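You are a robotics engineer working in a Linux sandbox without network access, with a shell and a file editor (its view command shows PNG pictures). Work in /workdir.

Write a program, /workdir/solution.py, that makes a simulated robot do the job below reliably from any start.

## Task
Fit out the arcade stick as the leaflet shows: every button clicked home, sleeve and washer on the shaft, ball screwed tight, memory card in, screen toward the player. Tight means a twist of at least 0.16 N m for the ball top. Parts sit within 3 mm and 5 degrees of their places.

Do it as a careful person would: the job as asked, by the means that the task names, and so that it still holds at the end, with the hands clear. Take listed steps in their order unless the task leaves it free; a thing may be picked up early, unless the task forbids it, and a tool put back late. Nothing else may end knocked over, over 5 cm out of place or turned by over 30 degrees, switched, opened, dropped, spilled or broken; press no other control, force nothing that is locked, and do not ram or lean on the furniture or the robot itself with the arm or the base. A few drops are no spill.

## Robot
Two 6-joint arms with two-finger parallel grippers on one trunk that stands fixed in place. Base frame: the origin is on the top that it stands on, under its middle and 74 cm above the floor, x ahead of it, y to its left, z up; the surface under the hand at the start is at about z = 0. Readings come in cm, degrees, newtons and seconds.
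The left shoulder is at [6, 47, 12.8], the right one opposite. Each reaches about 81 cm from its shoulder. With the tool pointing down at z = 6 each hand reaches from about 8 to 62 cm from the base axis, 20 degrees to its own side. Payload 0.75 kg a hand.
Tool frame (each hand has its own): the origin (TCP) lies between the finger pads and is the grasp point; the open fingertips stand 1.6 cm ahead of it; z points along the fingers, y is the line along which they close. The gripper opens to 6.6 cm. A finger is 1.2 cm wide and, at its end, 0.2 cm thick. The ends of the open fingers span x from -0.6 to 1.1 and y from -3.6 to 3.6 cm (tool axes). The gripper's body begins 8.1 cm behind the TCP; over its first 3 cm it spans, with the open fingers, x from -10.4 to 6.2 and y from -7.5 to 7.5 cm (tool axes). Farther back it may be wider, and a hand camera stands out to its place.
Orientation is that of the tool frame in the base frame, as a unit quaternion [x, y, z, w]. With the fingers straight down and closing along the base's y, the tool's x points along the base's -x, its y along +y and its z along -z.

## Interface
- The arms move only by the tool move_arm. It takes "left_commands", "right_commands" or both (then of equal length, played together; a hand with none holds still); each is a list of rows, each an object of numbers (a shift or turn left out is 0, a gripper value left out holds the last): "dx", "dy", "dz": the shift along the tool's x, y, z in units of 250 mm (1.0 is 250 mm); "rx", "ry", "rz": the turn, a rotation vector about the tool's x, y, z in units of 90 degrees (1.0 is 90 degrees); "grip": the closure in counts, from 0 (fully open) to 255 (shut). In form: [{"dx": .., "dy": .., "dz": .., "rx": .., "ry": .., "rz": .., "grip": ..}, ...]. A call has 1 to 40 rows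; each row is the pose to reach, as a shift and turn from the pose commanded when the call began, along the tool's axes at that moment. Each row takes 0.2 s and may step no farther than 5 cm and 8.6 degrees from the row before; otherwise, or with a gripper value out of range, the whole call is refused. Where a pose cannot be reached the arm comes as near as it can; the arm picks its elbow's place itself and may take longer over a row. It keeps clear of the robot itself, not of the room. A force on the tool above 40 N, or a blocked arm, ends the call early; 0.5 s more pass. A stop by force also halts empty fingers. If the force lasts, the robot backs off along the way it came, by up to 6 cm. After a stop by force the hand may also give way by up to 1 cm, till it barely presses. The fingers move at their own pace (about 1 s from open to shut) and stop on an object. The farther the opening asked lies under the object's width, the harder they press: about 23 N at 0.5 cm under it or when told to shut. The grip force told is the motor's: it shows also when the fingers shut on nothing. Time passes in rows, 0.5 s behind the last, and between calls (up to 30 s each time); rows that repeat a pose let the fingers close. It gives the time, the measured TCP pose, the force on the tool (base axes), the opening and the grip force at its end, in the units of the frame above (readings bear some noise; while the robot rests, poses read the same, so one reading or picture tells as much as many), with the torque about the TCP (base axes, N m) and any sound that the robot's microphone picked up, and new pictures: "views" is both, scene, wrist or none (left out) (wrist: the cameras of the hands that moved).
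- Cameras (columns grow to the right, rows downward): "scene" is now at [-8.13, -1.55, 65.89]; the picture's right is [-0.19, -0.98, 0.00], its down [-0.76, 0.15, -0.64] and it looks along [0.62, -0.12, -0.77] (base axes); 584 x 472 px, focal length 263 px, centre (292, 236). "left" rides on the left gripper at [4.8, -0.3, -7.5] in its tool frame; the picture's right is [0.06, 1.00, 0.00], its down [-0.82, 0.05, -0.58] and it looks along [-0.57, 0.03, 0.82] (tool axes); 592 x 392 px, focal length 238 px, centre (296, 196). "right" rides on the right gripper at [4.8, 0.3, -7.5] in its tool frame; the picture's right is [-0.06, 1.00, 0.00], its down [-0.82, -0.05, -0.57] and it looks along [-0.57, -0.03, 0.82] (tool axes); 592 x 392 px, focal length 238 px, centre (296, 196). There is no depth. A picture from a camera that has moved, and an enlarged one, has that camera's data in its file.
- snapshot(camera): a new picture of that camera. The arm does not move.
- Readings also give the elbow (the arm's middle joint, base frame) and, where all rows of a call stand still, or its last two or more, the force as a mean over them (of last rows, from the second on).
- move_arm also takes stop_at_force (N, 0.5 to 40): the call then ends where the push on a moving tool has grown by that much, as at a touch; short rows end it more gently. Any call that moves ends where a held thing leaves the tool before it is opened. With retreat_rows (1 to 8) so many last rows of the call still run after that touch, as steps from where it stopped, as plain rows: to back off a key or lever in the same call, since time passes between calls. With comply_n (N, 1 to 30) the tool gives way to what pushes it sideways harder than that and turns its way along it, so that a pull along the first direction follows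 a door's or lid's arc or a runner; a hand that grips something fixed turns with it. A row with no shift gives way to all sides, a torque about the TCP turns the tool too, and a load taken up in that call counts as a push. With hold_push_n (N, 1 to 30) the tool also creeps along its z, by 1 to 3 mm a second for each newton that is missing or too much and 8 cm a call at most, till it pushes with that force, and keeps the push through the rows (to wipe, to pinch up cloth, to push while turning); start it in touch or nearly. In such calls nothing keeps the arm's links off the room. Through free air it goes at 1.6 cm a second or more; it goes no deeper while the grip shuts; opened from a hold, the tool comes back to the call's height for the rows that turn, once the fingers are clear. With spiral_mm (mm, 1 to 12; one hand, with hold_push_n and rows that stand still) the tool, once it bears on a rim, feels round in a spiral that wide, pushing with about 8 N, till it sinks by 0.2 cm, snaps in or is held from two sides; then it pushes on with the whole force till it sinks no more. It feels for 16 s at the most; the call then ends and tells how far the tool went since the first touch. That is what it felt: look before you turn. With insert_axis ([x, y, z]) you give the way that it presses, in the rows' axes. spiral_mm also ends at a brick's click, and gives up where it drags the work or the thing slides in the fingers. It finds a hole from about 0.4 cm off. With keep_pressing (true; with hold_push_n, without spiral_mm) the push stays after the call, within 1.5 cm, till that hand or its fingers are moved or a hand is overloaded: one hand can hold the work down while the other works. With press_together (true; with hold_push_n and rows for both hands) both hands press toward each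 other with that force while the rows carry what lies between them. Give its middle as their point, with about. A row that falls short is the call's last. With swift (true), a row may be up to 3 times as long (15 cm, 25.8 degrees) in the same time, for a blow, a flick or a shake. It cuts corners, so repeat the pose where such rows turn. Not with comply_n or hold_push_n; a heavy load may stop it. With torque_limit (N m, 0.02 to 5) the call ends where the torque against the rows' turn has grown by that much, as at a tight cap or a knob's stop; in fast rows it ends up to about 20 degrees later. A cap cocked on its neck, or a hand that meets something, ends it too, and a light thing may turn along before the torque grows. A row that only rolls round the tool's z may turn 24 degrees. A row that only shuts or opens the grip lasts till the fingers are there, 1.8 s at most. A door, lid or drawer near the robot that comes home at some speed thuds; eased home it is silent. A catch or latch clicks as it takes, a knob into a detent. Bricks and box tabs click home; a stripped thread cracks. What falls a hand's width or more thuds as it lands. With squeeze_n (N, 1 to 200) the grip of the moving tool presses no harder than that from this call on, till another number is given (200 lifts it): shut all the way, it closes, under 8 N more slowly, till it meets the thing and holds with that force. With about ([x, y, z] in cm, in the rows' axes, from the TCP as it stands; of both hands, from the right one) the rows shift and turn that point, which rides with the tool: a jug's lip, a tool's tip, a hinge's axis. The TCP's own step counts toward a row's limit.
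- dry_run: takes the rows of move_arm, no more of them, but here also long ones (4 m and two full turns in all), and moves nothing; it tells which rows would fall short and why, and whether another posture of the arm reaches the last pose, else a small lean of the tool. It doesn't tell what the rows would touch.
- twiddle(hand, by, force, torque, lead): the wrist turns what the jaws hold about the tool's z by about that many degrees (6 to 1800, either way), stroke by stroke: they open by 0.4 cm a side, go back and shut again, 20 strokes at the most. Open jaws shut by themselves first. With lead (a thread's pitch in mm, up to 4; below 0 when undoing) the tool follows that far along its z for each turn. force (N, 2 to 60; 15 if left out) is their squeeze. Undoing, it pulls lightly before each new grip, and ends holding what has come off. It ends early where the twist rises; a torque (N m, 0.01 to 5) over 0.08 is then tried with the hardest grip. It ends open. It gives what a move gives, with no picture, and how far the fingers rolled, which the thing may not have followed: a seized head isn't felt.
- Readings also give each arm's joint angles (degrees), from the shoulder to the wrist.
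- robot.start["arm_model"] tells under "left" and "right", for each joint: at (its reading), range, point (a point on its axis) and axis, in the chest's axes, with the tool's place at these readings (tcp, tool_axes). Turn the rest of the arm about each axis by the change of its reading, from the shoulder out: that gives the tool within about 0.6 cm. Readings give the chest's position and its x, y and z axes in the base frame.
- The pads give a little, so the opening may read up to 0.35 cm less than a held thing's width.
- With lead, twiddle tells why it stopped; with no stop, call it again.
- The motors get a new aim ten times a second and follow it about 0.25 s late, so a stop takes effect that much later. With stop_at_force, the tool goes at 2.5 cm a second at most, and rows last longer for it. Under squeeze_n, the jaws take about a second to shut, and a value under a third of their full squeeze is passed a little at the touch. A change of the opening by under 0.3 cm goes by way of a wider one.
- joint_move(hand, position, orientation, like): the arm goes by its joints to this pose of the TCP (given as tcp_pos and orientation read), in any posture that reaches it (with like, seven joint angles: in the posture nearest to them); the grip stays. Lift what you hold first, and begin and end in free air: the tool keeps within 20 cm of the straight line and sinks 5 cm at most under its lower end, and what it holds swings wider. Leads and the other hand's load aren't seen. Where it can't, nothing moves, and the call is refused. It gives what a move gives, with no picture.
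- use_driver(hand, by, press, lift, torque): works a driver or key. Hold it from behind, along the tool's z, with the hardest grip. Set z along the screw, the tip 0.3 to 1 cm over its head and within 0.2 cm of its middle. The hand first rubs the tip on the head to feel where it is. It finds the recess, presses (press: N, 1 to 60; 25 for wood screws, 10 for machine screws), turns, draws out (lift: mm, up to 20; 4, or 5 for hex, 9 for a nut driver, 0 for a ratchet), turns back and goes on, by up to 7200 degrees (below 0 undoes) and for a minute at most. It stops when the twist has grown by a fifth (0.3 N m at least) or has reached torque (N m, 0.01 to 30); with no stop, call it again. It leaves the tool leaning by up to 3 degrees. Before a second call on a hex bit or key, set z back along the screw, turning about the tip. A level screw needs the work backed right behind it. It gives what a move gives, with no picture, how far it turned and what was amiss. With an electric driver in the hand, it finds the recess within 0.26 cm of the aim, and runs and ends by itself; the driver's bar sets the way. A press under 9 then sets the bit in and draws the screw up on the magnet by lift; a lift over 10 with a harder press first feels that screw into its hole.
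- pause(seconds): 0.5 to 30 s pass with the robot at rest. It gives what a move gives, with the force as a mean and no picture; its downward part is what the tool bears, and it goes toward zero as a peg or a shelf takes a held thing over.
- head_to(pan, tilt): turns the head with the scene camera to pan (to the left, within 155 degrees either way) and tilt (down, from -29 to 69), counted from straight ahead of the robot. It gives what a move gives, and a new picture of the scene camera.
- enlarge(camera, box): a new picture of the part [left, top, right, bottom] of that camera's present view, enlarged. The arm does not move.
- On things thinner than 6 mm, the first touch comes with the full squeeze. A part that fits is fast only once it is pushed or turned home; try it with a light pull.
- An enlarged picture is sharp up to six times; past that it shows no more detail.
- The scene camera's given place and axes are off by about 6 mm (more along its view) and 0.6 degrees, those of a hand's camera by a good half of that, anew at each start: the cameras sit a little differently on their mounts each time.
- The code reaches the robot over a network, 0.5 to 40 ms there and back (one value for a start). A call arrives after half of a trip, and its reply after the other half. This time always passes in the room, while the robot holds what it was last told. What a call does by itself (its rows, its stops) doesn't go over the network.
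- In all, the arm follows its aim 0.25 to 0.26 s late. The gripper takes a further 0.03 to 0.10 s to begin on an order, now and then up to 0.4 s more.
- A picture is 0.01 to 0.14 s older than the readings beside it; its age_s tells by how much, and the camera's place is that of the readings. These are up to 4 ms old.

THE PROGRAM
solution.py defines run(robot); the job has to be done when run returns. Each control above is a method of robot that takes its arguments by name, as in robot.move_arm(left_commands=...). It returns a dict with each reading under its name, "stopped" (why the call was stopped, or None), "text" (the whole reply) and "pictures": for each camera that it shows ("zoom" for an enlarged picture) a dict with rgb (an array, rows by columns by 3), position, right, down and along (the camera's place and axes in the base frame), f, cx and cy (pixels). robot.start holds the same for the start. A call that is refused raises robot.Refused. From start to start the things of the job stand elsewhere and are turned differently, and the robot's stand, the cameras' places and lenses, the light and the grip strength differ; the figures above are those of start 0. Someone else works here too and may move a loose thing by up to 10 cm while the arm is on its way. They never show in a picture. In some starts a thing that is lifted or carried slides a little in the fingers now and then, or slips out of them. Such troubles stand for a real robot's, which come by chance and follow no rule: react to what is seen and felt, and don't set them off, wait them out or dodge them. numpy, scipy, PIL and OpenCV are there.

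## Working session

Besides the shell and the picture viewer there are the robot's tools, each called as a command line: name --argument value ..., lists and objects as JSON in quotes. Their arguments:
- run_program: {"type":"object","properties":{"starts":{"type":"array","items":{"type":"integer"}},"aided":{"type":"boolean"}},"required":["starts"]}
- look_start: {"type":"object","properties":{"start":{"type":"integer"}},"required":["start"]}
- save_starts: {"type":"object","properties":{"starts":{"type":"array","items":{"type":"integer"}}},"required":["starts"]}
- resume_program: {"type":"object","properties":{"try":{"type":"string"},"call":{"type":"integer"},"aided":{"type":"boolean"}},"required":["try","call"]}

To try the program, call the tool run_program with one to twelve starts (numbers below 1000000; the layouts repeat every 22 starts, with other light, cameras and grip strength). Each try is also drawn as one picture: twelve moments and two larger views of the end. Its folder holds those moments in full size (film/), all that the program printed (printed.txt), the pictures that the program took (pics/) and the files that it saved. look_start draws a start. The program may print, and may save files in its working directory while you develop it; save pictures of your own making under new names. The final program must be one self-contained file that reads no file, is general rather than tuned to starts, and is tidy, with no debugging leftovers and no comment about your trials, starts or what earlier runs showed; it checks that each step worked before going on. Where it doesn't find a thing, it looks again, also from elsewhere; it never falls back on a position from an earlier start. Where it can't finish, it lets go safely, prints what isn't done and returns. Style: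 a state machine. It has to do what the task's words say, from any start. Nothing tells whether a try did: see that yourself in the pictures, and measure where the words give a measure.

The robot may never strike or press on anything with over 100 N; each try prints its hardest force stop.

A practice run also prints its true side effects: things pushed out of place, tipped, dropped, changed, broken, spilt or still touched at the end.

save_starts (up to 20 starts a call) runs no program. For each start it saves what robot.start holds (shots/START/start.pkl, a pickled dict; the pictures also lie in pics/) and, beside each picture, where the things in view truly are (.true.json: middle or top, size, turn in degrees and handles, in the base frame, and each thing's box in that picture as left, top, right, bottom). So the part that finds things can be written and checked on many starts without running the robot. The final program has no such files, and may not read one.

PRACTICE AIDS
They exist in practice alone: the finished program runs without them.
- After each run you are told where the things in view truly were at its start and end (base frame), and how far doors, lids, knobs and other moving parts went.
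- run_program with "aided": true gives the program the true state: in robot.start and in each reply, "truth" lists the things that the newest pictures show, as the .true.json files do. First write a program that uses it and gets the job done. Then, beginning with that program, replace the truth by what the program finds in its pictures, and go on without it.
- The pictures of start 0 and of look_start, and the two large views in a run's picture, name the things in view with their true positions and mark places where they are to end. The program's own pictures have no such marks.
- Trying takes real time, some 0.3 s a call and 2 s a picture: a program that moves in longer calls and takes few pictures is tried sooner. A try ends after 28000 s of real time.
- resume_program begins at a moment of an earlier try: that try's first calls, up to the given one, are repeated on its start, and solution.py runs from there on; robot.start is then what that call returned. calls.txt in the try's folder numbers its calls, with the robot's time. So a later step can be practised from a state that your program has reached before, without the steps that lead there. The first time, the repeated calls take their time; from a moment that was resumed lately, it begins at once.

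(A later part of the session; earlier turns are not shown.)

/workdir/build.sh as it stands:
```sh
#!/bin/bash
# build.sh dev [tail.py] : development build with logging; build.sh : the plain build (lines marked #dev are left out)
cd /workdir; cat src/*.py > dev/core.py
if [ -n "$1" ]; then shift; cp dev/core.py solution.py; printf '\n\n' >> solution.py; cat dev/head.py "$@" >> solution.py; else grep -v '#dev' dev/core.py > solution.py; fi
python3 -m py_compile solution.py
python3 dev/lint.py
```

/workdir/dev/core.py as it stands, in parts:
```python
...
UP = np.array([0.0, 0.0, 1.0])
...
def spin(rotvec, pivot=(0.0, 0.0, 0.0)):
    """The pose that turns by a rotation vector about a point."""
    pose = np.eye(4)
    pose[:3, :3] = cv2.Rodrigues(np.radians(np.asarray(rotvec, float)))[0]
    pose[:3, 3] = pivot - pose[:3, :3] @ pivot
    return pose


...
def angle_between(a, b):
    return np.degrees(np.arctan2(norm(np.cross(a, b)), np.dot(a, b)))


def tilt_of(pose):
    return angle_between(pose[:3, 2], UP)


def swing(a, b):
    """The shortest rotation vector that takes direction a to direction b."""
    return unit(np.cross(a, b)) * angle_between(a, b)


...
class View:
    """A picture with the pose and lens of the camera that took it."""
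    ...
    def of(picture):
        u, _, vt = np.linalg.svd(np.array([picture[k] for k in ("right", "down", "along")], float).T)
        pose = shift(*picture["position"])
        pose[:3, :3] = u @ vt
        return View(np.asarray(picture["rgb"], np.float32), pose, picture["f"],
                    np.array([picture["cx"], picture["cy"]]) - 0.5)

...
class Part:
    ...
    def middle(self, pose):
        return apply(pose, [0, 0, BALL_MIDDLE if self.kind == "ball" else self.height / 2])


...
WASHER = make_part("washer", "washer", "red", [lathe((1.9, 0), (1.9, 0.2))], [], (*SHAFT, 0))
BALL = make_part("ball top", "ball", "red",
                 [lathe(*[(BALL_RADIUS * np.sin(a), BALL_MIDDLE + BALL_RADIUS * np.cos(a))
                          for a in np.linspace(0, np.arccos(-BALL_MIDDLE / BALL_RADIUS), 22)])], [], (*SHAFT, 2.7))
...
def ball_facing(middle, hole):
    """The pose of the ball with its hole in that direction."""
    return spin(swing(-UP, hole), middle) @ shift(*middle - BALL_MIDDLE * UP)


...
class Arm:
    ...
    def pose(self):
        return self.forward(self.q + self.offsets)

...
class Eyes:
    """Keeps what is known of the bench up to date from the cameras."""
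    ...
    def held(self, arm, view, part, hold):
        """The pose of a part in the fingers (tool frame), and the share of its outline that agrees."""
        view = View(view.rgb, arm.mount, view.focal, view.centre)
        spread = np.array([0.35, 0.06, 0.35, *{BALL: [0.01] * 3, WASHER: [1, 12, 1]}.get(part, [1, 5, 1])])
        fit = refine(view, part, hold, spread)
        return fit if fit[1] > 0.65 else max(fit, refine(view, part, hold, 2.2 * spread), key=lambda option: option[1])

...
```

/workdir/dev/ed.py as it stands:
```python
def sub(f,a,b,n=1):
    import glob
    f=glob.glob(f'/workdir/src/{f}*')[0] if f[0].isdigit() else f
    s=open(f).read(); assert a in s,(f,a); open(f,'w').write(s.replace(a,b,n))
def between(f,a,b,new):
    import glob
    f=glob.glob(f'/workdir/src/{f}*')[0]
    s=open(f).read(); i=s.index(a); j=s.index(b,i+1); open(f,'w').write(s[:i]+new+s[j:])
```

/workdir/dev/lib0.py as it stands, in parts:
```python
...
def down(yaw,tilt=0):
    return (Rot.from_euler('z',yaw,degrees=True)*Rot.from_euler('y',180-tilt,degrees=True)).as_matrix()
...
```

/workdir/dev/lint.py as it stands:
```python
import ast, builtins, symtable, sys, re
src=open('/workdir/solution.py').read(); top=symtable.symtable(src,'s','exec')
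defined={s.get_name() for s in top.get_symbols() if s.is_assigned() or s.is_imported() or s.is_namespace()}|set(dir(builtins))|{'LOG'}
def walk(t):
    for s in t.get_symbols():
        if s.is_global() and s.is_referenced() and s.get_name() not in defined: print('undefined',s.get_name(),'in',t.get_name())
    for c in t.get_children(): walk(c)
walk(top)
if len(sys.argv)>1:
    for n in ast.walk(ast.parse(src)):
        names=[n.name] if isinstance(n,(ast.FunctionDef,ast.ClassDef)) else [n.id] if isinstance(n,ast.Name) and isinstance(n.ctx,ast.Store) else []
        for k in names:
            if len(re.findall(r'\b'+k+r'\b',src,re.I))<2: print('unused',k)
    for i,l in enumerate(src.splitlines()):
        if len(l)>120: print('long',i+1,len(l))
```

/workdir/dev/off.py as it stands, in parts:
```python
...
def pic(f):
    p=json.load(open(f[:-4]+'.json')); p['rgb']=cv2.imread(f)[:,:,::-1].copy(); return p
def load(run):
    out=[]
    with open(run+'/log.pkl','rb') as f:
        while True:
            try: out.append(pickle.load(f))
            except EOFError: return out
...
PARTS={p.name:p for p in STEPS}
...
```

```bash
cd /workdir && sed -n 316,398p src/30_parts.py
```

```text
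ALL = []  #dev
def explain(view, belief, part, floor, leeway):
    """The pose, lying on a level at that height, in which the part best explains a patch.

    The belief is 1 in the patch, 0 outside it and a half where that cannot be told."""
    centroid = np.argwhere(belief == 1).mean(0)[::-1]
    area, guesses, rests = (belief == 1).sum(), [], list(part.rests)
    if part.kind == "button" and floor == PANEL_HEIGHT:  # it may lie aslant in the mouth of a hole
        rests += [shift(z=1) @ turn("y", tilt) @ shift(z=-part.height / 2) for tilt in (30, 48, 66, 110, 132)]
    for rest in rests:
        middle = part.middle(rest)
        spot = view.at_height(centroid, floor + middle[2])
        span = 180 if part.kind in ("card", "holder") else 1 if abs(rest[2, 2]) > 0.9 else 360
        poses = [shift(*spot) @ turn("z", yaw) @ shift(*-middle) @ rest for yaw in range(0, span, 15)]
        if not 0.15 < area / (silhouette(view, pieces_at(part, poses[0])).sum() + 1) < 3:
            continue
        poses.sort(key=lambda pose: -overlap(view, belief, part, pose))
        guesses += [(pose, 0.0 if rest is part.rests[0] else 0.04) for pose in poses[:5 if part is CARD else 3]]
    best, wide = Sighting(0.0, part, None), max(4, 0.25 * area ** 0.5)
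    for guess, doubt in guesses:
        spread = [2, 2, leeway, *[play_of(part, guess)] * 2, 30]
        pose, share = fit_outline(view, belief, part, guess, spread, (wide, wide / 2, 3, 2))
        doubt += 0.01 * ((part.middle(pose) - part.middle(guess))[2] / leeway) ** 2
        doubt += 0.01 * ((tilt_of(pose) - tilt_of(guess)) / 5) ** 2
        score = overlap(view, belief, part, pose) + (share + shading(view, belief, part, pose)) / 2 - doubt
        ALL.append((part.name, floor, round(tilt_of(guess)), tilt_of(pose), part.middle(pose), overlap(view, belief, part, pose), share, shading(view, belief, part, pose), doubt))  #dev
        if score > best.score:
            best = Sighting(score, part, settled(view, part, pose, guess))
    return best


def twin(part, pose):
    """The pose turned by half a turn, in which the card, the sleeve or the ball has the same outline."""
    return pose @ spin([0, 0, 180] if part is CARD else [180, 0, 0], part.middle(np.eye(4)))


def turned_like(part, pose, before):
    """Of the poses in which a part has the same outline, the one nearest to an earlier pose."""
    if part is BALL:
        return shift(*(part.middle(pose) - part.middle(before))) @ before
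    if part is CARD or part is SLEEVE and pose[2, 2] < 0.5:
        return max(pose, twin(part, pose), key=lambda option: (option * before)[:3, 0 if part is CARD else 2].sum())
    return pose


def with_screen(view, pose):
    """Whether the view shows the card's screen, and the card's pose with the screen there, or else behind."""
    face = np.stack(np.meshgrid(np.linspace(-2.15, 2.15, 44), [-0.8], np.linspace(3.6, 6.3, 28)), -1)[0]
    facing, shades = pose if apply(inv(pose), view.eye)[1] < 0 else twin(CARD, pose), []
    for option in (facing, facing @ spin([0, 180, 0], CARD.middle(np.eye(4)))):
        dark, light = np.percentile(sample(view.rgb[..., 0], view.project(apply(option, face))), [12, 80])
        shades.append((dark / light, option))
    note("screen", [round(float(shade), 2) for shade, _ in shades])  #dev
    shade, option = min(shades, key=lambda entry: entry[0])
    return (True, option) if shade < 0.48 else (False, twin(CARD, facing))


def ball_facing(middle, hole):
    """The pose of the ball with its hole in that direction."""
    return spin(swing(-UP, hole), middle) @ shift(*middle - BALL_MIDDLE * UP)


def with_hole(view, pose):
    """Whether the view shows the ball's hole or the flat around it, and the ball's pose.

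    If the hole is not seen although it was thought to face the camera, it is taken to be underneath."""
    middle = BALL.middle(pose)
    away, scale = unit(middle - view.eye), view.focal / norm(middle - view.eye)
    round_side = refine(view, BALL, ball_facing(middle, away), [0.2] * 3 + [0.01] * 3)[0]
    within = silhouette(view, pieces_at(BALL, round_side))
    red, green, _ = cv2.split(cv2.GaussianBlur(view.rgb, (0, 0), 0.8))
    disc = cv2.getStructuringElement(cv2.MORPH_ELLIPSE, (int(scale) | 1,) * 2)
    around = cv2.morphologyEx(red * ~grown(~within, 2), cv2.MORPH_CLOSE, disc)
    dark = red < 0.75 * np.minimum(around, np.percentile(red[within], 80)) - 3
    signs = within & dark & (red > 1.2 * green) | without_specks(within & coloured(view, "mat"), 1)
    _, _, stats, centres = cv2.connectedComponentsWithStats(signs.astype(np.uint8))
    for label in np.argsort(-stats[:, 4]):
        if 0.015 < stats[label, 4] / scale ** 2 < 0.6:
            ray = view.rays(centres[label])
            offset = np.cross(ray, np.cross(ray, BALL.middle(round_side) - view.eye))
            return True, ball_facing(middle, offset - ray * np.sqrt(max(0, BALL_MIDDLE ** 2 - offset @ offset)))
    return False, pose if angle_between(pose[:3, 2], away) > 65 else ball_facing(middle, -UP)
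```

```bash
cd /workdir && cat dev/chk_held.py && cat dev/head.py && cat brief.py
```

```text
import sys,glob,re,numpy as np
np.set_printoptions(suppress=True,precision=2,linewidth=200)
num=lambda s:np.array(list(map(float,re.findall(r'-?\d+\.?\d*',s))))
for a in sys.argv[1:]:
  for r in sorted(glob.glob(f'runs/{a}*')):
    g=None
    for l in open(r+'/notes.txt'):
        if ' == ' in l: part=l.split()[3]
        elif ' gripped ' in l: g=num(l.split('hold')[1]); H=[]; n=l.split()[0]
        elif ' held ' in l and g is not None: H.append(num(l.split('held')[1]))
        elif ' lowered ' in l and g is not None:
            t=num(l)[-1]; t=min(t,180-t)
            if g[4]<-5 or t>3 or max(np.abs((h[:5]-g)*[1,1,1,.07,.07]).max() for h in H)>.35 or H[-1][5]<.6: print(r[5:],n,part,'g',g[[0,2,4]],*[h[[0,2,4,5]] for h in H],'true',t)
            g=None
import pickle, json, os, time
np.set_printoptions(suppress=True,linewidth=200,precision=2)
class Log:
    def __init__(s, robot):
        s._r=robot; s.start=robot.start; s.Refused=robot.Refused; s.n=0
        s.f=open('log.pkl','wb'); s._put('start',{},robot.start)
        global LOG; LOG=s
    def _put(s,name,kw,r):
        d={k:v for k,v in r.items() if k!='pictures'}
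        d['pictures']={c:{k:v for k,v in p.items() if k!='rgb'} for c,p in (r.get('pictures') or {}).items()}
        s.truth=r.get('truth') or getattr(s,'truth',[])
        pickle.dump((s.n,name,kw,d),s.f); s.f.flush()
        os.makedirs('my',exist_ok=True)
        for c,p in (r.get('pictures') or {}).items():
            cv2.imwrite(f'my/{s.n:04d}_{c}.png',p['rgb'][:,:,::-1],[cv2.IMWRITE_PNG_COMPRESSION,1])
            json.dump({k:np.asarray(v).tolist() for k,v in p.items() if k!='rgb'},open(f'my/{s.n:04d}_{c}.json','w'))
    def __getattr__(s,name):
        def call(**kw):
            try:
                r=getattr(s._r,name)(**kw)
            except s.Refused as e:
                s.n+=1; s._put(name,kw,{'refused':str(e),'text':''}); raise
            s.n+=1; s._put(name,kw,r); return r
        return call
_nf=open('notes.txt','w')
def note(*a): print(LOG.n,*a,file=_nf,flush=True)
def tru(A,part): return [(t['centre'],t['yaw'],t.get('tilt')) for t in LOG.truth if part.name in t['name']]
def keep_held(A,hold,part): pickle.dump((A.mount,hold,A.opening,part.name),open(f'my/{LOG.n:04d}.pkl','wb'))
_cf=open('states.pkl','wb')
def checkpoint(j,state):
    b=j.bench
    pickle.dump(dict(n=LOG.n,state=state.name,part=j.part.name,side=j.arm.side,hold=j.hold,case=b.case,leaflet=b.leaflet,holder=b.holder,loose={p.name:T for p,T in b.loose.items()},fitted=[p.name for p in b.fitted],
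      plan=j.plan and (j.plan.tool,j.plan.opening,j.plan.pose),job={k:v for k,v in j.__dict__.items() if isinstance(v,(bool,int,float,np.ndarray))},
      arms={a.side:{k:getattr(a,k) for k in ('offsets','calibrated','balance','mount','given_mount','command','q','shoulder','opening')} for a in j.arms}),_cf); _cf.flush()
def P(T): return np.r_[T[:3,3],swing(UP*np.sign(T[2,2]),T[:3,2])[:2]]
def maybe_drop(j,path): return path
#!/usr/bin/env python3
"""one line per part: the states gone through"""
import sys,glob,re
for pat in sys.argv[1:]:
  for r in sorted(glob.glob(f'runs/{pat}*')):
    print(r); cur=None; out=[]
    for l in open(r+'/notes.txt'):
        m=re.match(r'(\d+) == (\w+) (.*) (left|right) ([\d.]+)',l)
        if m:
            if m[3]!=cur: cur=m[3]; out.append([f'  {m[1]} {cur.split()[0]}:'])
            out[-1].append(m[2].lower()+('(L)' if m[4]=='left' and m[2]!='CHOOSE' else ''))
        elif '!!' in l: out[-1].append('!!'+l.split('blocked')[1].strip()[:60])
    plain=0
    for o in out:
        s=' '.join(x for x in o[1:] if x!='choose'); s=re.sub(r'(\b\S+)( \1(?= |$))+',lambda m:f'{m[1]}*{m[0].count(" ")+1}',s)
        if s.replace('prepare survey calibrate ','') in ('grasp carry insert press check','grasp carry insert check','examine grasp carry insert press check'): plain+=1
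        else: print(o[0],s[:400])
    print('  plain:',plain)
```

```bash
cd /workdir && python3 dev/chk_held.py 033 | cut -c1-200 | head -50; cat dev/heldshow.py
```

```text
033_start28 85 blue g [ -0.55   2.95 -21.52] [ -0.78   3.19 -23.99   0.95] [ -0.85   3.13 -26.2    0.88] [ -1.12   3.13 -33.12   0.72] true 12.0
033_start31 130 green g [ -0.47   2.98 -21.2 ] [ -0.58   3.17 -20.44   0.7 ] [ -0.83   3.2  -25.49   0.91] [ -0.48   2.97 -21.67   0.89] true 2.0
033_start31 355 sleeve g [ -0.56   2.68 -38.27] [ -0.87   3.94 -30.23   0.91] [ -1.19   3.98 -32.4    0.53] [ -1.25   4.6  -29.39   0.7 ] true 11.0
033_start31 479 ball g [-0.06  2.04 -0.97] [-0.16  2.16 -0.97  0.94] [-0.12  2.11 -0.97  0.92] [-0.1   2.11 -0.97  0.86] true 84.0
033_start31 564 ball g [-0.01  2.04 -0.97] [-0.07  2.13 -0.97  0.86] [-0.02  2.07 -0.97  0.86] [-0.01  2.08 -0.97  0.86] true 83.0
033_start31 737 ball g [-0.05  1.97 -0.73] [-0.21  2.08 -0.73  0.94] [-0.17  2.04 -0.73  0.92] [-0.14  2.   -0.73  0.78] true 84.0
033_start31 820 ball g [-0.03  1.97 -0.73] [-0.15  2.08 -0.73  0.89] [-0.1   2.02 -0.73  0.89] [-0.08  2.   -0.73  0.83] true 84.0
033_start31 972 ball g [-0.    1.82 -0.9 ] [-0.11  1.91 -0.9   0.83] [-0.05  1.84 -0.9   0.89] [-0.05  1.85 -0.9   0.84] true 84.0
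033_start31 1062 ball g [ 0.18  1.73 -0.24] [-0.08  1.81 -0.24  0.88] [-0.04  1.77 -0.24  0.95] [-0.02  1.74 -0.24  0.75] true 84.0
033_start31 1242 ball g [ 0.15  1.82 -0.22] [ 0.04  1.9  -0.22  0.86] [ 0.07  1.87 -0.22  0.88] [ 0.09  1.85 -0.22  0.84] true 87.0
033_start31 1330 ball g [ 0.29  1.73 -0.56] [ 0.19  1.79 -0.56  0.83] [ 0.23  1.75 -0.56  0.91] [ 0.25  1.74 -0.56  0.75] true 90.0
033_start44 22 purple g [ -0.5    3.01 -20.89] [ -0.67   3.23 -25.19   0.73] [ -0.27   3.47 -12.17   0.46] [ -0.48   3.07 -22.73   0.95] true 3.0
033_start44 325 memory g [-0.69  6.03 -9.97] [-0.67  6.09 -9.46  0.97] [-0.66  6.1  -9.26  0.78] [-0.69  6.12 -9.81  0.72] true 1.0
033_start45 218 pink g [ -0.26   3.11 -11.9 ] [ -0.34   3.18 -12.69   0.68] [ -0.31   3.19 -12.12   0.69] [ -0.25   3.   -11.94   0.86] true 2.0
033_start45 360 washer g [ 0.1   1.08 -0.24] [0.08 1.13 1.11 0.98] [0.06 1.15 0.81 0.94] [ 0.07  1.15 -0.45  0.95] true 4.0
033_start46 150 yellow g [ -0.24   3.21 -10.05] [-0.25  3.34 -9.71  0.83] [ -0.23   3.29 -10.21   0.72] [-0.17  3.18 -9.38  0.98] true 2.0
033_start46 183 red g [ -0.6    3.03 -21.04] [ -0.67   3.14 -22.67   0.8 ] [ -0.78   3.36 -21.81   0.66] [ -0.86   3.26 -24.11   0.66] true 2.0
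033_start47 24 purple g [ 0.13  3.07 -0.83] [0.08 3.14 0.08 0.81] [ 0.11  3.04 -2.85  0.62] [ 0.12  2.98 -2.8   0.68] true 4.0
033_start47 127 green g [ -0.15   3.06 -11.  ] [ -0.21   3.19 -11.21   0.89] [ -0.14   3.15 -10.24   0.68] [ -0.15   3.06 -11.02   0.77] true 1.0
033_start47 383 washer g [ 0.33  1.13 -0.36] [0.4  1.12 0.8  1.  ] [0.39 1.09 0.81 0.98] [ 0.38  1.13 -0.79  0.91] true 13.0
033_start49 362 washer g [ 0.35  1.07 19.67] [ 0.33  1.02 19.7   0.95] [ 0.36  0.96 20.15  0.88] [ 0.35  0.98 19.73  0.97] true 27.0
033_start50 91 blue g [ -0.56   2.99 -21.14] [ -0.74   3.24 -22.92   0.89] [ -0.73   3.21 -22.63   0.84] [ -0.72   3.15 -23.27   0.77] true 8.0
033_start52 314 memory g [ 0.18  6.22 -0.65] [0.3  6.31 0.82 0.69] [0.3  6.28 0.57 0.7 ] [0.29 6.29 0.57 0.58] true 1.0
033_start73 123 green g [ 0.16  3.07 -0.58] [0.09 3.3  0.07 0.83] [0.1  3.65 0.33 0.87] [ 0.12  3.58 -0.57  0.83] true 1.0
033_start73 191 red g [ -0.15   3.17 -10.68] [ -0.2    3.29 -10.82   0.91] [ 0.03  3.2  -6.69  0.66] [ -0.16   3.25 -10.8    0.68] true 2.0
033_start73 296 memory g [ -1.66   5.84 -19.72] [ -2.29   5.57 -26.05   0.91] [ -2.28   5.61 -25.98   0.89] [ -2.21   5.53 -25.74   0.78] true 7.0
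from off import *
ims=[]
for a in sys.argv[1:]:
    run,n=a.split(':'); n=int(n)
    for f in [f for f in sorted(glob.glob(f'runs/{run}/my/*.pkl')) if int(f[-8:-4])>=n][:3]:
        mount,hold,op,name=pickle.load(open(f,'rb')); v=View.of(pic(glob.glob(f[:-4]+'_*.png')[0])); v.pose=mount; p=PARTS[name]
        c=p.middle(hold); q=v.project(c); h=(2.6 if p is not CARD else 5)*v.focal/norm(c-v.eye); w,_=cropped(v,q-h,q+h); z=160/h; w=View(cv2.resize(w.rgb,None,fx=z,fy=z),w.pose,w.focal*z,(w.centre+.5)*z-.5)
        ims.append(draw(w,p,hold,(w.rgb/255)**.7*255))
save('/tmp/m1.png',tile(ims,3 if len(ims)<7 else 6))
```

```bash
cd /workdir && cat > /tmp/e.py <<'EOF'
from ed import *
sub('60','''        spread = np.array([0.35, 0.06, 0.35, *{BALL: [0.01] * 3, WASHER: [1, 12, 1]}.get(part, [1, 5, 1])])
''','''        slant = np.clip(angle_between(hold[:3, 2], view.eye - part.middle(hold)) / 7, 1, 5)  # unclear from end-on
        spread = np.array([0.35, 0.06, 0.35, *{BALL: [0.01] * 3, WASHER: [1, 12, 1]}.get(part, [1, slant, 1])])
''')
sub('30','''    If the hole is not seen although it was thought to face the camera, it is taken to be underneath."""''','''    An unseen hole is taken to be underneath if it was thought to face the camera, or nearly down."""''')
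sub('30','''    return False, pose if angle_between(pose[:3, 2], away) > 65 else ball_facing(middle, -UP)''','''    return False, pose if angle_between(pose[:3, 2], away) > 65 and tilt_of(pose) > 25 else ball_facing(middle, -UP)''')
EOF
./py /tmp/e.py; ./build.sh dev; cat > dev/reheld.py <<'EOF'
from off import *
import re
np.set_printoptions(suppress=True,precision=2,linewidth=200)
num=lambda s:np.array(list(map(float,re.findall(r'-?\d+\.?\d*',s))))
def P(T): return np.r_[T[:3,3],swing(UP*np.sign(T[2,2]),T[:3,2])[:2]]
class A: pass
for a in sys.argv[1:]:
    run,n=a.split(':'); n=int(n)
    g=[num(l.split('hold')[1]) for l in open(f'runs/{run}/notes.txt') if l.startswith(f'{n} gripped')][0]
    h=None; out=[]
    for f in [f for f in sorted(glob.glob(f'runs/{run}/my/*.pkl')) if int(f[-8:-4])>=n][:3]:
        mount,hold,op,name=pickle.load(open(f,'rb')); v=View.of(pic(glob.glob(f[:-4]+'_*.png')[0])); p=PARTS[name]
        if h is None:
            h=spin([0,g[4]-P(hold)[4],0],hold[:3,3])@hold; h[:3,3]=g[:3]
        A.mount=mount
        h2,share=Eyes(None,None).held(A,v,p,h)
        if share>.4: h=h2
        out.append(np.r_[P(h2)[[0,2,4]],share])
    print(a,p.name[:6],g[[0,2,4]],*out)
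EOF
./py dev/reheld.py 033_start28:85 033_start31:130 033_start44:22 033_start46:183 033_start47:24 033_start50:91 033_start73:123 033_start73:191 033_start73:296 033_start31:355 033_start52:314
```

```text
033_start28:85 blue b [ -0.55   2.95 -21.52] [ -0.7    3.2  -21.87   0.95] [ -0.71   3.15 -22.49   0.81] [ -0.81   3.13 -25.     0.72]
033_start31:130 green  [ -0.47   2.98 -21.2 ] [ -0.58   3.15 -20.57   0.73] [ -0.68   3.22 -21.83   0.91] [ -0.48   2.97 -21.59   0.89]
033_start44:22 purple [ -0.5    3.01 -20.89] [ -0.53   3.26 -21.41   0.69] [ -0.47   3.1  -22.07   0.55] [ -0.46   3.07 -22.25   0.95]
033_start46:183 red bu [ -0.6    3.03 -21.04] [ -0.62   3.15 -21.25   0.78] [ -0.61   3.08 -21.68   0.67] [ -0.77   3.27 -22.02   0.67]
033_start47:24 purple [ 0.13  3.07 -0.83] [ 0.08  3.13 -0.47  0.84] [ 0.1   3.06 -2.9   0.62] [ 0.12  2.99 -2.64  0.69]
033_start50:91 blue b [ -0.56   2.99 -21.14] [ -0.58   3.04 -22.24   0.58] [ -0.71   3.17 -22.62   0.86] [ -0.72   3.16 -23.01   0.7 ]
033_start73:123 green  [ 0.16  3.07 -0.58] [ 0.09  3.31 -0.02  0.86] [0.1  3.65 0.42 0.87] [ 0.12  3.58 -0.57  0.84]
033_start73:191 red bu [ -0.15   3.17 -10.68] [ -0.2    3.29 -10.83   0.89] [-0.02  3.2  -7.89  0.7 ] [ -0.16   3.26 -10.73   0.67]
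033_start73:296 memory [ -1.66   5.84 -19.72] [ -1.9    5.74 -22.25   0.83] [ -1.91   5.74 -22.56   0.83] [ -1.86   5.66 -22.42   0.83]
033_start31:355 sleeve [ -0.56   2.68 -38.27] [ -0.94   3.98 -31.38   0.81] [ -1.36   4.68 -30.47   0.72] [ -1.3    4.62 -30.15   0.7 ]
033_start52:314 memory [ 0.18  6.22 -0.65] [0.3  6.3  0.75 0.7 ] [0.3  6.28 0.56 0.69] [0.29 6.29 0.55 0.59]
```

```bash
cd /workdir && ./build.sh && python3 dev/lint.py x; cat src/10_geom.py src/40_arm.py
```

```text
long 440 121
long 550 123
long 982 124
long 1039 123
long 1107 121
long 1204 123
long 1228 124
long 1394 125
long 1919 130
"""Fits out the arcade stick in the leaflet's order: buttons, card, sleeve, washer, ball.

Lengths are in cm and angles in degrees; a pose is a 4 x 4 matrix. The scene camera finds the
things, the hand cameras guide each grasp and each insertion, and a state machine (Job) checks
every step before it goes on.
"""
import itertools
from collections import Counter
from contextlib import suppress
from dataclasses import dataclass, replace
from enum import Enum, auto
from functools import cached_property

import cv2
import numpy as np
from scipy.optimize import nnls
from scipy.spatial import ConvexHull
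from scipy.spatial.transform import Rotation

# ---------------------------------------------------------------- geometry

UP = np.array([0.0, 0.0, 1.0])
norm = np.linalg.norm
inv = np.linalg.inv


def unit(v):
    return v / (norm(v, axis=-1, keepdims=True) + 1e-12)


def shift(x=0.0, y=0.0, z=0.0):
    pose = np.eye(4)
    pose[:3, 3] = x, y, z
    return pose


def turn(axis, angle):
    """The pose that turns about the x, y or z axis."""
    i, j = {"x": (1, 2), "y": (2, 0), "z": (0, 1)}[axis]
    c, s = np.cos(np.radians(angle)), np.sin(np.radians(angle))
    pose = np.eye(4)
    pose[i, i], pose[i, j], pose[j, i], pose[j, j] = c, -s, s, c
    return pose


def spin(rotvec, pivot=(0.0, 0.0, 0.0)):
    """The pose that turns by a rotation vector about a point."""
    pose = np.eye(4)
    pose[:3, :3] = cv2.Rodrigues(np.radians(np.asarray(rotvec, float)))[0]
    pose[:3, 3] = pivot - pose[:3, :3] @ pivot
    return pose


def rotvec_of(pose):
    return Rotation.from_matrix(pose[:3, :3]).as_rotvec(degrees=True)


def apply(pose, points):
    return np.asarray(points, float) @ pose[:3, :3].T + pose[:3, 3]


def heading(v):
    return np.degrees(np.arctan2(v[1], v[0]))


def angle_between(a, b):
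    return np.degrees(np.arctan2(norm(np.cross(a, b)), np.dot(a, b)))


def tilt_of(pose):
    return angle_between(pose[:3, 2], UP)


def swing(a, b):
    """The shortest rotation vector that takes direction a to direction b."""
    return unit(np.cross(a, b)) * angle_between(a, b)


def pointing_down(point, yaw, lean=0.0):
    """A tool pose whose camera looks toward yaw and whose fingers lean that way."""
    return shift(*point) @ turn("z", yaw) @ turn("y", 180 - lean)


def ring(radius, z, count=48):
    a = np.arange(count) * 2 * np.pi / count
    return np.c_[radius * np.cos(a), radius * np.sin(a), np.full(count, float(z))]


def robust_fit(residuals, spread, scale, start=None, rounds=4):
    """Gauss-Newton with Cauchy weights; each parameter is expected within its spread of zero."""
    spread = np.asarray(spread, float)
    x = np.zeros(len(spread)) if start is None else start
    for _ in range(rounds):
        r = residuals(x)
        slope = np.array([(residuals(x + d) - r) / 1e-3 for d in np.eye(len(x)) * 1e-3])
        weighted = slope / (scale ** 2 + r ** 2)
        x = x - np.linalg.solve(weighted @ slope.T + np.diag(spread ** -2.0),
                                weighted @ r + x / spread ** 2)
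    return x


@dataclass
class View:
    """A picture with the pose and lens of the camera that took it."""
    rgb: np.ndarray
    pose: np.ndarray
    focal: float
    centre: np.ndarray

    @staticmethod
    def of(picture):
        u, _, vt = np.linalg.svd(np.array([picture[k] for k in ("right", "down", "along")], float).T)
        pose = shift(*picture["position"])
        pose[:3, :3] = u @ vt
        return View(np.asarray(picture["rgb"], np.float32), pose, picture["f"],
                    np.array([picture["cx"], picture["cy"]]) - 0.5)

    @property
    def eye(self):
        return self.pose[:3, 3]

    @property
    def size(self):
        return np.array(self.rgb.shape[1::-1])

    def depth(self, points):
        return (points - self.eye) @ self.pose[:3, 2]

    def project(self, points):
        d = (points - self.eye) @ self.pose[:3, :3]
        return self.centre + self.focal * d[..., :2] / np.maximum(d[..., 2:], 0.3)

    def rays(self, pixels):
        d = (np.asarray(pixels, float) - self.centre) / self.focal
        return unit(np.concatenate([d, np.ones_like(d[..., :1])], -1) @ self.pose[:3, :3].T)

    def at_height(self, pixels, z):
        d = self.rays(pixels)
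        return self.eye + d * (z - self.eye[2]) / np.minimum(d[..., 2:], -1e-3)

    def shows(self, pixels, margin=0):
        return np.all((pixels >= margin) & (pixels <= self.size - 1 - margin), -1)


def sample(image, pixels):
    """The image's values at a two-dimensional array of pixel positions."""
    pixels = pixels.astype(np.float32)
    return cv2.remap(image, pixels[..., 0], pixels[..., 1], cv2.INTER_LINEAR,
                     borderMode=cv2.BORDER_REPLICATE)


def across(view, points, tangents):
    """Where points on curves appear, and the curves' unit normals in the picture."""
    pixels = view.project(points)
    t = unit(view.project(points + 0.01 * tangents) - pixels)
    return pixels, np.c_[-t[:, 1], t[:, 0]]


def stitched(whole, tiles):
    """One large view, made of a picture and enlarged parts of it."""
    zoom = tiles[0].focal / whole.focal
    low = np.min([-tile.centre * tiles[0].focal / tile.focal for tile in tiles], 0)
    high = np.max([(tile.size - tile.centre) * tiles[0].focal / tile.focal for tile in tiles], 0)
    grid = np.stack(np.meshgrid(*map(np.arange, low, high - 1)), -1) / (zoom * whole.focal)
    rgb = sample(whole.rgb, whole.centre + grid * whole.focal)
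    for tile in tiles:
        pixels = tile.centre + grid * tile.focal
        inside = tile.shows(pixels)
        sharp = sample(tile.rgb, pixels)[inside]
        rgb[inside] = sharp * np.median((rgb[inside][::7] + 1) / (sharp[::7] + 1), 0)
    return View(rgb, whole.pose, zoom * whole.focal, -low)


# ---------------------------------------------------------------- the arms

UPPER_ARM = np.array([5.955, 0.0, 30.0])
FOREARM = 30.0
HAND_LENGTH = 19.97
TIP = 1.6
FULL_OPENING = 6.6
JOINT_RANGE = np.array([[-172, -99, 5, -169, 8, -169], [172, 68, 174, 169, 123, 169]])


def finger_edges(opening):
    """Points on the fingers' outlines as the hand camera sees them, with their directions (tool frame)."""
    points, tangents = [], []
    for s in (-1, 1):
        y = opening / 2 - 0.015
        for a, b, count in (((-0.2, y, 1.47), (-0.93, y + 0.206, -0.53), 30),
                            ((0.82, y, 1.46), (-0.2, y, 1.47), 14),
                            ((1.22, y + 1.04, -0.54), (0.82, y + 0.135, 1.46), 30)):
            a, b = np.array(a) * [1, s, 1], np.array(b) * [1, s, 1]
            points.append(a + np.linspace(0.1, 0.9, count)[:, None] * (b - a))
            tangents.append(np.tile(s * (b - a), (count, 1)))
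    return np.vstack(points), np.vstack(tangents)


def mount_from_fingers(view):
    """Where the camera sits on the tool, from a view (in the tool frame) of the open fingers.

    Also gives the share of the worse finger's outline that agrees."""
    plain = cv2.morphologyEx(view.rgb.max(2), cv2.MORPH_OPEN, np.ones((4, 4)))
    coarse, light = (np.log(cv2.GaussianBlur(image, (0, 0), 0.7) + 80) for image in (plain, view.rgb[..., 1]))
    points, tangents = finger_edges(FULL_OPENING)
    offsets = np.random.default_rng(0).normal(0, 0.5, (20000, 1, 3))
    pixels, normals = view.project(points[::3] - offsets), across(view, points[::3], tangents[::3])[1]
    rise = sample(coarse, pixels + 3 * normals) - sample(coarse, pixels - 3 * normals)
    offset = offsets[np.tanh(rise / 0.2).mean(1).argmax(), 0]
    for reach in (5, 4, 3, 3):
        pixels, normals = across(view, points - offset, tangents)
        ticks = np.arange(-reach, reach + 0.1, 0.25)
        profile = sample(light, pixels[:, None] + normals[:, None] * ticks[:, None])
        dark = profile[:, :-8] < profile.min(1, keepdims=True) + 0.3
        rise = (profile[:, 8:] - profile[:, :-8]) * dark
        targets, found = pixels + normals * ticks[rise.argmax(1) + 4, None], rise.max(1) > 0.1

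        def residuals(x):
            return ((view.project(points - x) - targets) * normals).sum(1)

        offset = robust_fit(lambda x: residuals(x)[found], [1.0] * 3, reach / 6, offset)
    return shift(*offset) @ view.pose, (found & (np.abs(residuals(offset)) < 1.6)).reshape(2, -1).mean(1).min()


class Blocked(Exception):
    """A move was cut short or cannot be made."""


class Arm:
    """One arm, steered in true poses: it allows for its joints' offsets, sag and friction."""

    def __init__(self, robot, side):
        self.robot, self.side = robot, side
        start = robot.start
        self.shoulder = np.add(start["chest position"], start["arm_model"][side]["point"][1])
        self.offsets = np.zeros(6)
        self.calibrated = False
        self.balance = None
        self.sounds = ""
        self.read(start)
        self.given_mount = inv(self.reading) @ View.of(start["pictures"][side]).pose
        self.mount = self.given_mount
        self.command = self.q - self.lag(self.q, 0)

    def forward(self, q):
        return (shift(*self.shoulder) @ turn("z", q[0]) @ turn("y", q[1]) @ shift(*UPPER_ARM)
                @ turn("y", q[2] - 90) @ shift(FOREARM) @ turn("x", q[3]) @ turn("y", q[4])
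                @ turn("x", q[5]) @ shift(HAND_LENGTH) @ turn("y", 90))

    def to_wrist(self, pose):
        return pose[:3, 3] - HAND_LENGTH * pose[:3, 2] - self.shoulder

    def joints(self, pose):
        """The joint angles, elbow up, that bring the tool to a pose or stretch toward it."""
        w = self.to_wrist(pose)
        out, span, upper = norm(w[:2]), norm(w), norm(UPPER_ARM)
        rise = np.arctan2(w[2], out) + np.arccos(min(1, (upper ** 2 + span ** 2 - FOREARM ** 2) / (2 * upper * span)))
        shoulder = heading(UPPER_ARM[::2]) - np.degrees(rise)
        pitch = heading([out - upper * np.cos(rise), upper * np.sin(rise) - w[2]])
        m = turn("y", -pitch) @ turn("z", -heading(w)) @ pose @ turn("y", -90)
        return np.array([heading(w), shoulder, pitch + 90 - shoulder, heading([-m[2, 0], m[1, 0]]),
                         heading([m[0, 0], norm(m[1:3, 0])]), heading([m[0, 2], m[0, 1]])])

    def reaches(self, pose, stretch=58.0):
        if norm(self.to_wrist(pose)) > stretch:
            return False
        q = self.joints(pose) - self.offsets
        return bool(np.all((q > JOINT_RANGE[0] + 4) & (q < JOINT_RANGE[1] - 4)))

    def bearing(self, point):
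        return heading(point[:2] - self.shoulder[:2])

    def read(self, reply):
        self.reply = reply
        self.reading = shift(*reply[f"{self.side}_tcp_pos"])
        self.reading[:3, :3] = Rotation.from_quat(reply[f"{self.side}_orientation"]).as_matrix()
        self.q = self.joints(self.reading)
        self.opening = reply[f"{self.side}_grip_width"]
        self.force = np.array(reply[f"{self.side}_force"])
        self.twist = -np.dot(reply[f"{self.side}_ft_torque"], self.reading[:3, 2])
        self.sounds += "".join(line for line in reply["text"].splitlines() if line.startswith("heard"))

    @property
    def pose(self):
        return self.forward(self.q + self.offsets)

    def view_of(self, picture):
        view = View.of(picture)
        view.pose = self.forward(self.joints(view.pose @ inv(self.given_mount)) + self.offsets) @ self.mount
        return view

    def jump(self, pose):
        """Goes to a pose by the robot's own planner, after which the command is known exactly."""
        q = (self.joints(pose) - self.offsets).clip(*JOINT_RANGE)
        told = self.forward(q)
        try:
            self.read(self.robot.joint_move(hand=self.side, position=told[:3, 3].tolist(),
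                                            orientation=Rotation.from_matrix(told[:3, :3]).as_quat().tolist()))
            self.command = q
        except self.robot.Refused:
            note("jump refused")  #dev
            self.glide(pose, 3)

    def play(self, commands, opening=None, **options):
        """Sends joint commands as rows, with more rows between those that lie far apart."""
        poses, last = [self.forward(self.command)], self.command
        for q in commands:
            step = inv(poses[-1]) @ self.forward(q)
            count = int(max(norm(step[:3, 3]) / 4.6, norm(rotvec_of(step)) / 8.0)) + 1
            poses += [self.forward(between) for between in np.linspace(last, q, count + 1)[1:]]
            last = q
        for first in range(0, len(poses) - 1, 40):
            self.send([inv(poses[first]) @ pose for pose in poses[first + 1:first + 41]], opening, **options)
        self.command = last.copy()

    def send(self, steps, opening=None, **options):
        """Sends steps from the commanded pose."""
        rows = [dict(zip(("dx", "dy", "dz", "rx", "ry", "rz"), np.r_[step[:3, 3] / 25, rotvec_of(step) / 90].tolist()))
                for step in steps]
        if opening is not None:
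            rows[0]["grip"] = float(255 * (1 - np.clip(opening / FULL_OPENING, 0, 1)))
        self.read(self.robot.move_arm(**{f"{self.side}_commands": rows}, **options))
        if self.reply["stopped"] or "out of reach" in self.reply["text"]:
            self.command = self.q.copy()
            raise Blocked(self.reply["stopped"] or "out of reach")

    def roll(self, angle):
        """Turns the hand about its own axis."""
        self.command[5] += angle
        self.send([turn("z", a) for a in np.linspace(0, angle, int(abs(angle) / 23) + 2)[1:]])

    @staticmethod
    def lag(q, direction):
        """How far the joints stand from their commands while they move in these directions (-1 to 1)."""
        load = np.sin(np.radians(q[1] + 11))
        rising = np.array([-0.17, 0.6 * load ** 2, -0.08, -0.19, -0.25, -0.25])
        falling = np.array([0.17, 1.6 + 1.5 * load, 0.69, 0.16, 0.28, 0.25])
        return (rising + falling) / 2 + direction * (rising - falling) / 2

    def follow(self, path, **options):
        """Moves through true joint angles, leading each joint by its lag, and ends without strain."""
        commands, last, direction = [], self.q, np.zeros(6)
        for q in (path - self.offsets).clip(*JOINT_RANGE):
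            direction = np.clip(direction + (q - last) / 0.1, -1, 1)
            commands.append(q - self.lag(q, direction))
            last = q
        self.play([*commands, commands[-1], last - self.lag(last, 0)], **options)

    def line(self, start, goal, pace):
        """Joint angles along a straight way of the tool, slowing down toward its end."""
        step = inv(start) @ goal
        rotvec = rotvec_of(step)
        count = int(1.5 * max(norm(step[:3, 3]) / pace, norm(rotvec) / 7)) + 1
        shares = np.sin(np.linspace(0, np.pi / 2, count + 1)[1:])
        return [self.joints(start @ shift(*(s * step[:3, 3])) @ spin(s * rotvec)) for s in shares]

    def glide(self, goal, pace=1.0, **options):
        self.follow(self.line(self.pose, goal, pace), **options)

    def turns_to(self, point, target):
        """The turns of waist, shoulder and elbow that bring a point of the tool to a nearby target."""
        here = apply(self.pose, point)
        levers = np.array([apply(self.forward(self.q + self.offsets + 0.1 * d), point) - here for d in np.eye(6)[:3]]) / 0.1
        return np.linalg.solve(levers.T, target - here), levers

    def aim(self, point, target, tolerance):
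        """Nudges waist and elbow till the shoulder alone can lower a point of the tool onto a target."""
        for _ in range(5):
            turns, levers = self.turns_to(point, target)
            turns = np.r_[turns * (np.abs(turns) * norm(levers[:, :2], axis=1) > tolerance) * [1, 0, 1], 0, 0, 0]
            if not turns.any() or apply(self.pose, point)[2] < target[2] + 0.2:
                return
            way = np.sign(turns)
            verge = self.q - self.lag(self.q, 0.7 * way)
            self.play([verge + way * np.maximum(0, way * (self.command - verge)) + 0.8 * turns])

    def lower(self, point, height):
        """Lowers a point of the tool a little, by the shoulder alone."""
        turns, levers = self.turns_to(point, apply(self.pose, point))
        drop = (height - apply(self.pose, point)[2]) / levers[1, 2] * np.eye(6)[1]
        self.follow([self.q + self.offsets + share * drop for share in (0.2, 0.4, 0.55, 0.7, 0.8, 0.9, 1)])

    def sweep(self, touch):
        """Rubs the held part, which bears on something in that pose, outward in a fine zigzag till it drops in."""
        outward = turn("z", self.bearing(touch[:3, 3]))
        zigzag = np.c_[np.linspace(-0.2, 0.17, 33), 0.22 * np.sin(np.arange(33) * np.pi / 2), np.full(33, -0.3)]
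        poses = [shift(*point) @ touch for point in apply(outward, zigzag)]
        self.glide(shift(*apply(outward, [-0.3, 0, 0.3])) @ touch, 0.3)
        self.follow(self.line(self.pose, poses[0], 0.25) + [self.joints(pose) for pose in poses])

    def grip(self, opening, **options):
        self.play([self.q - self.lag(self.q, 0)] * 2, opening, **options)
```

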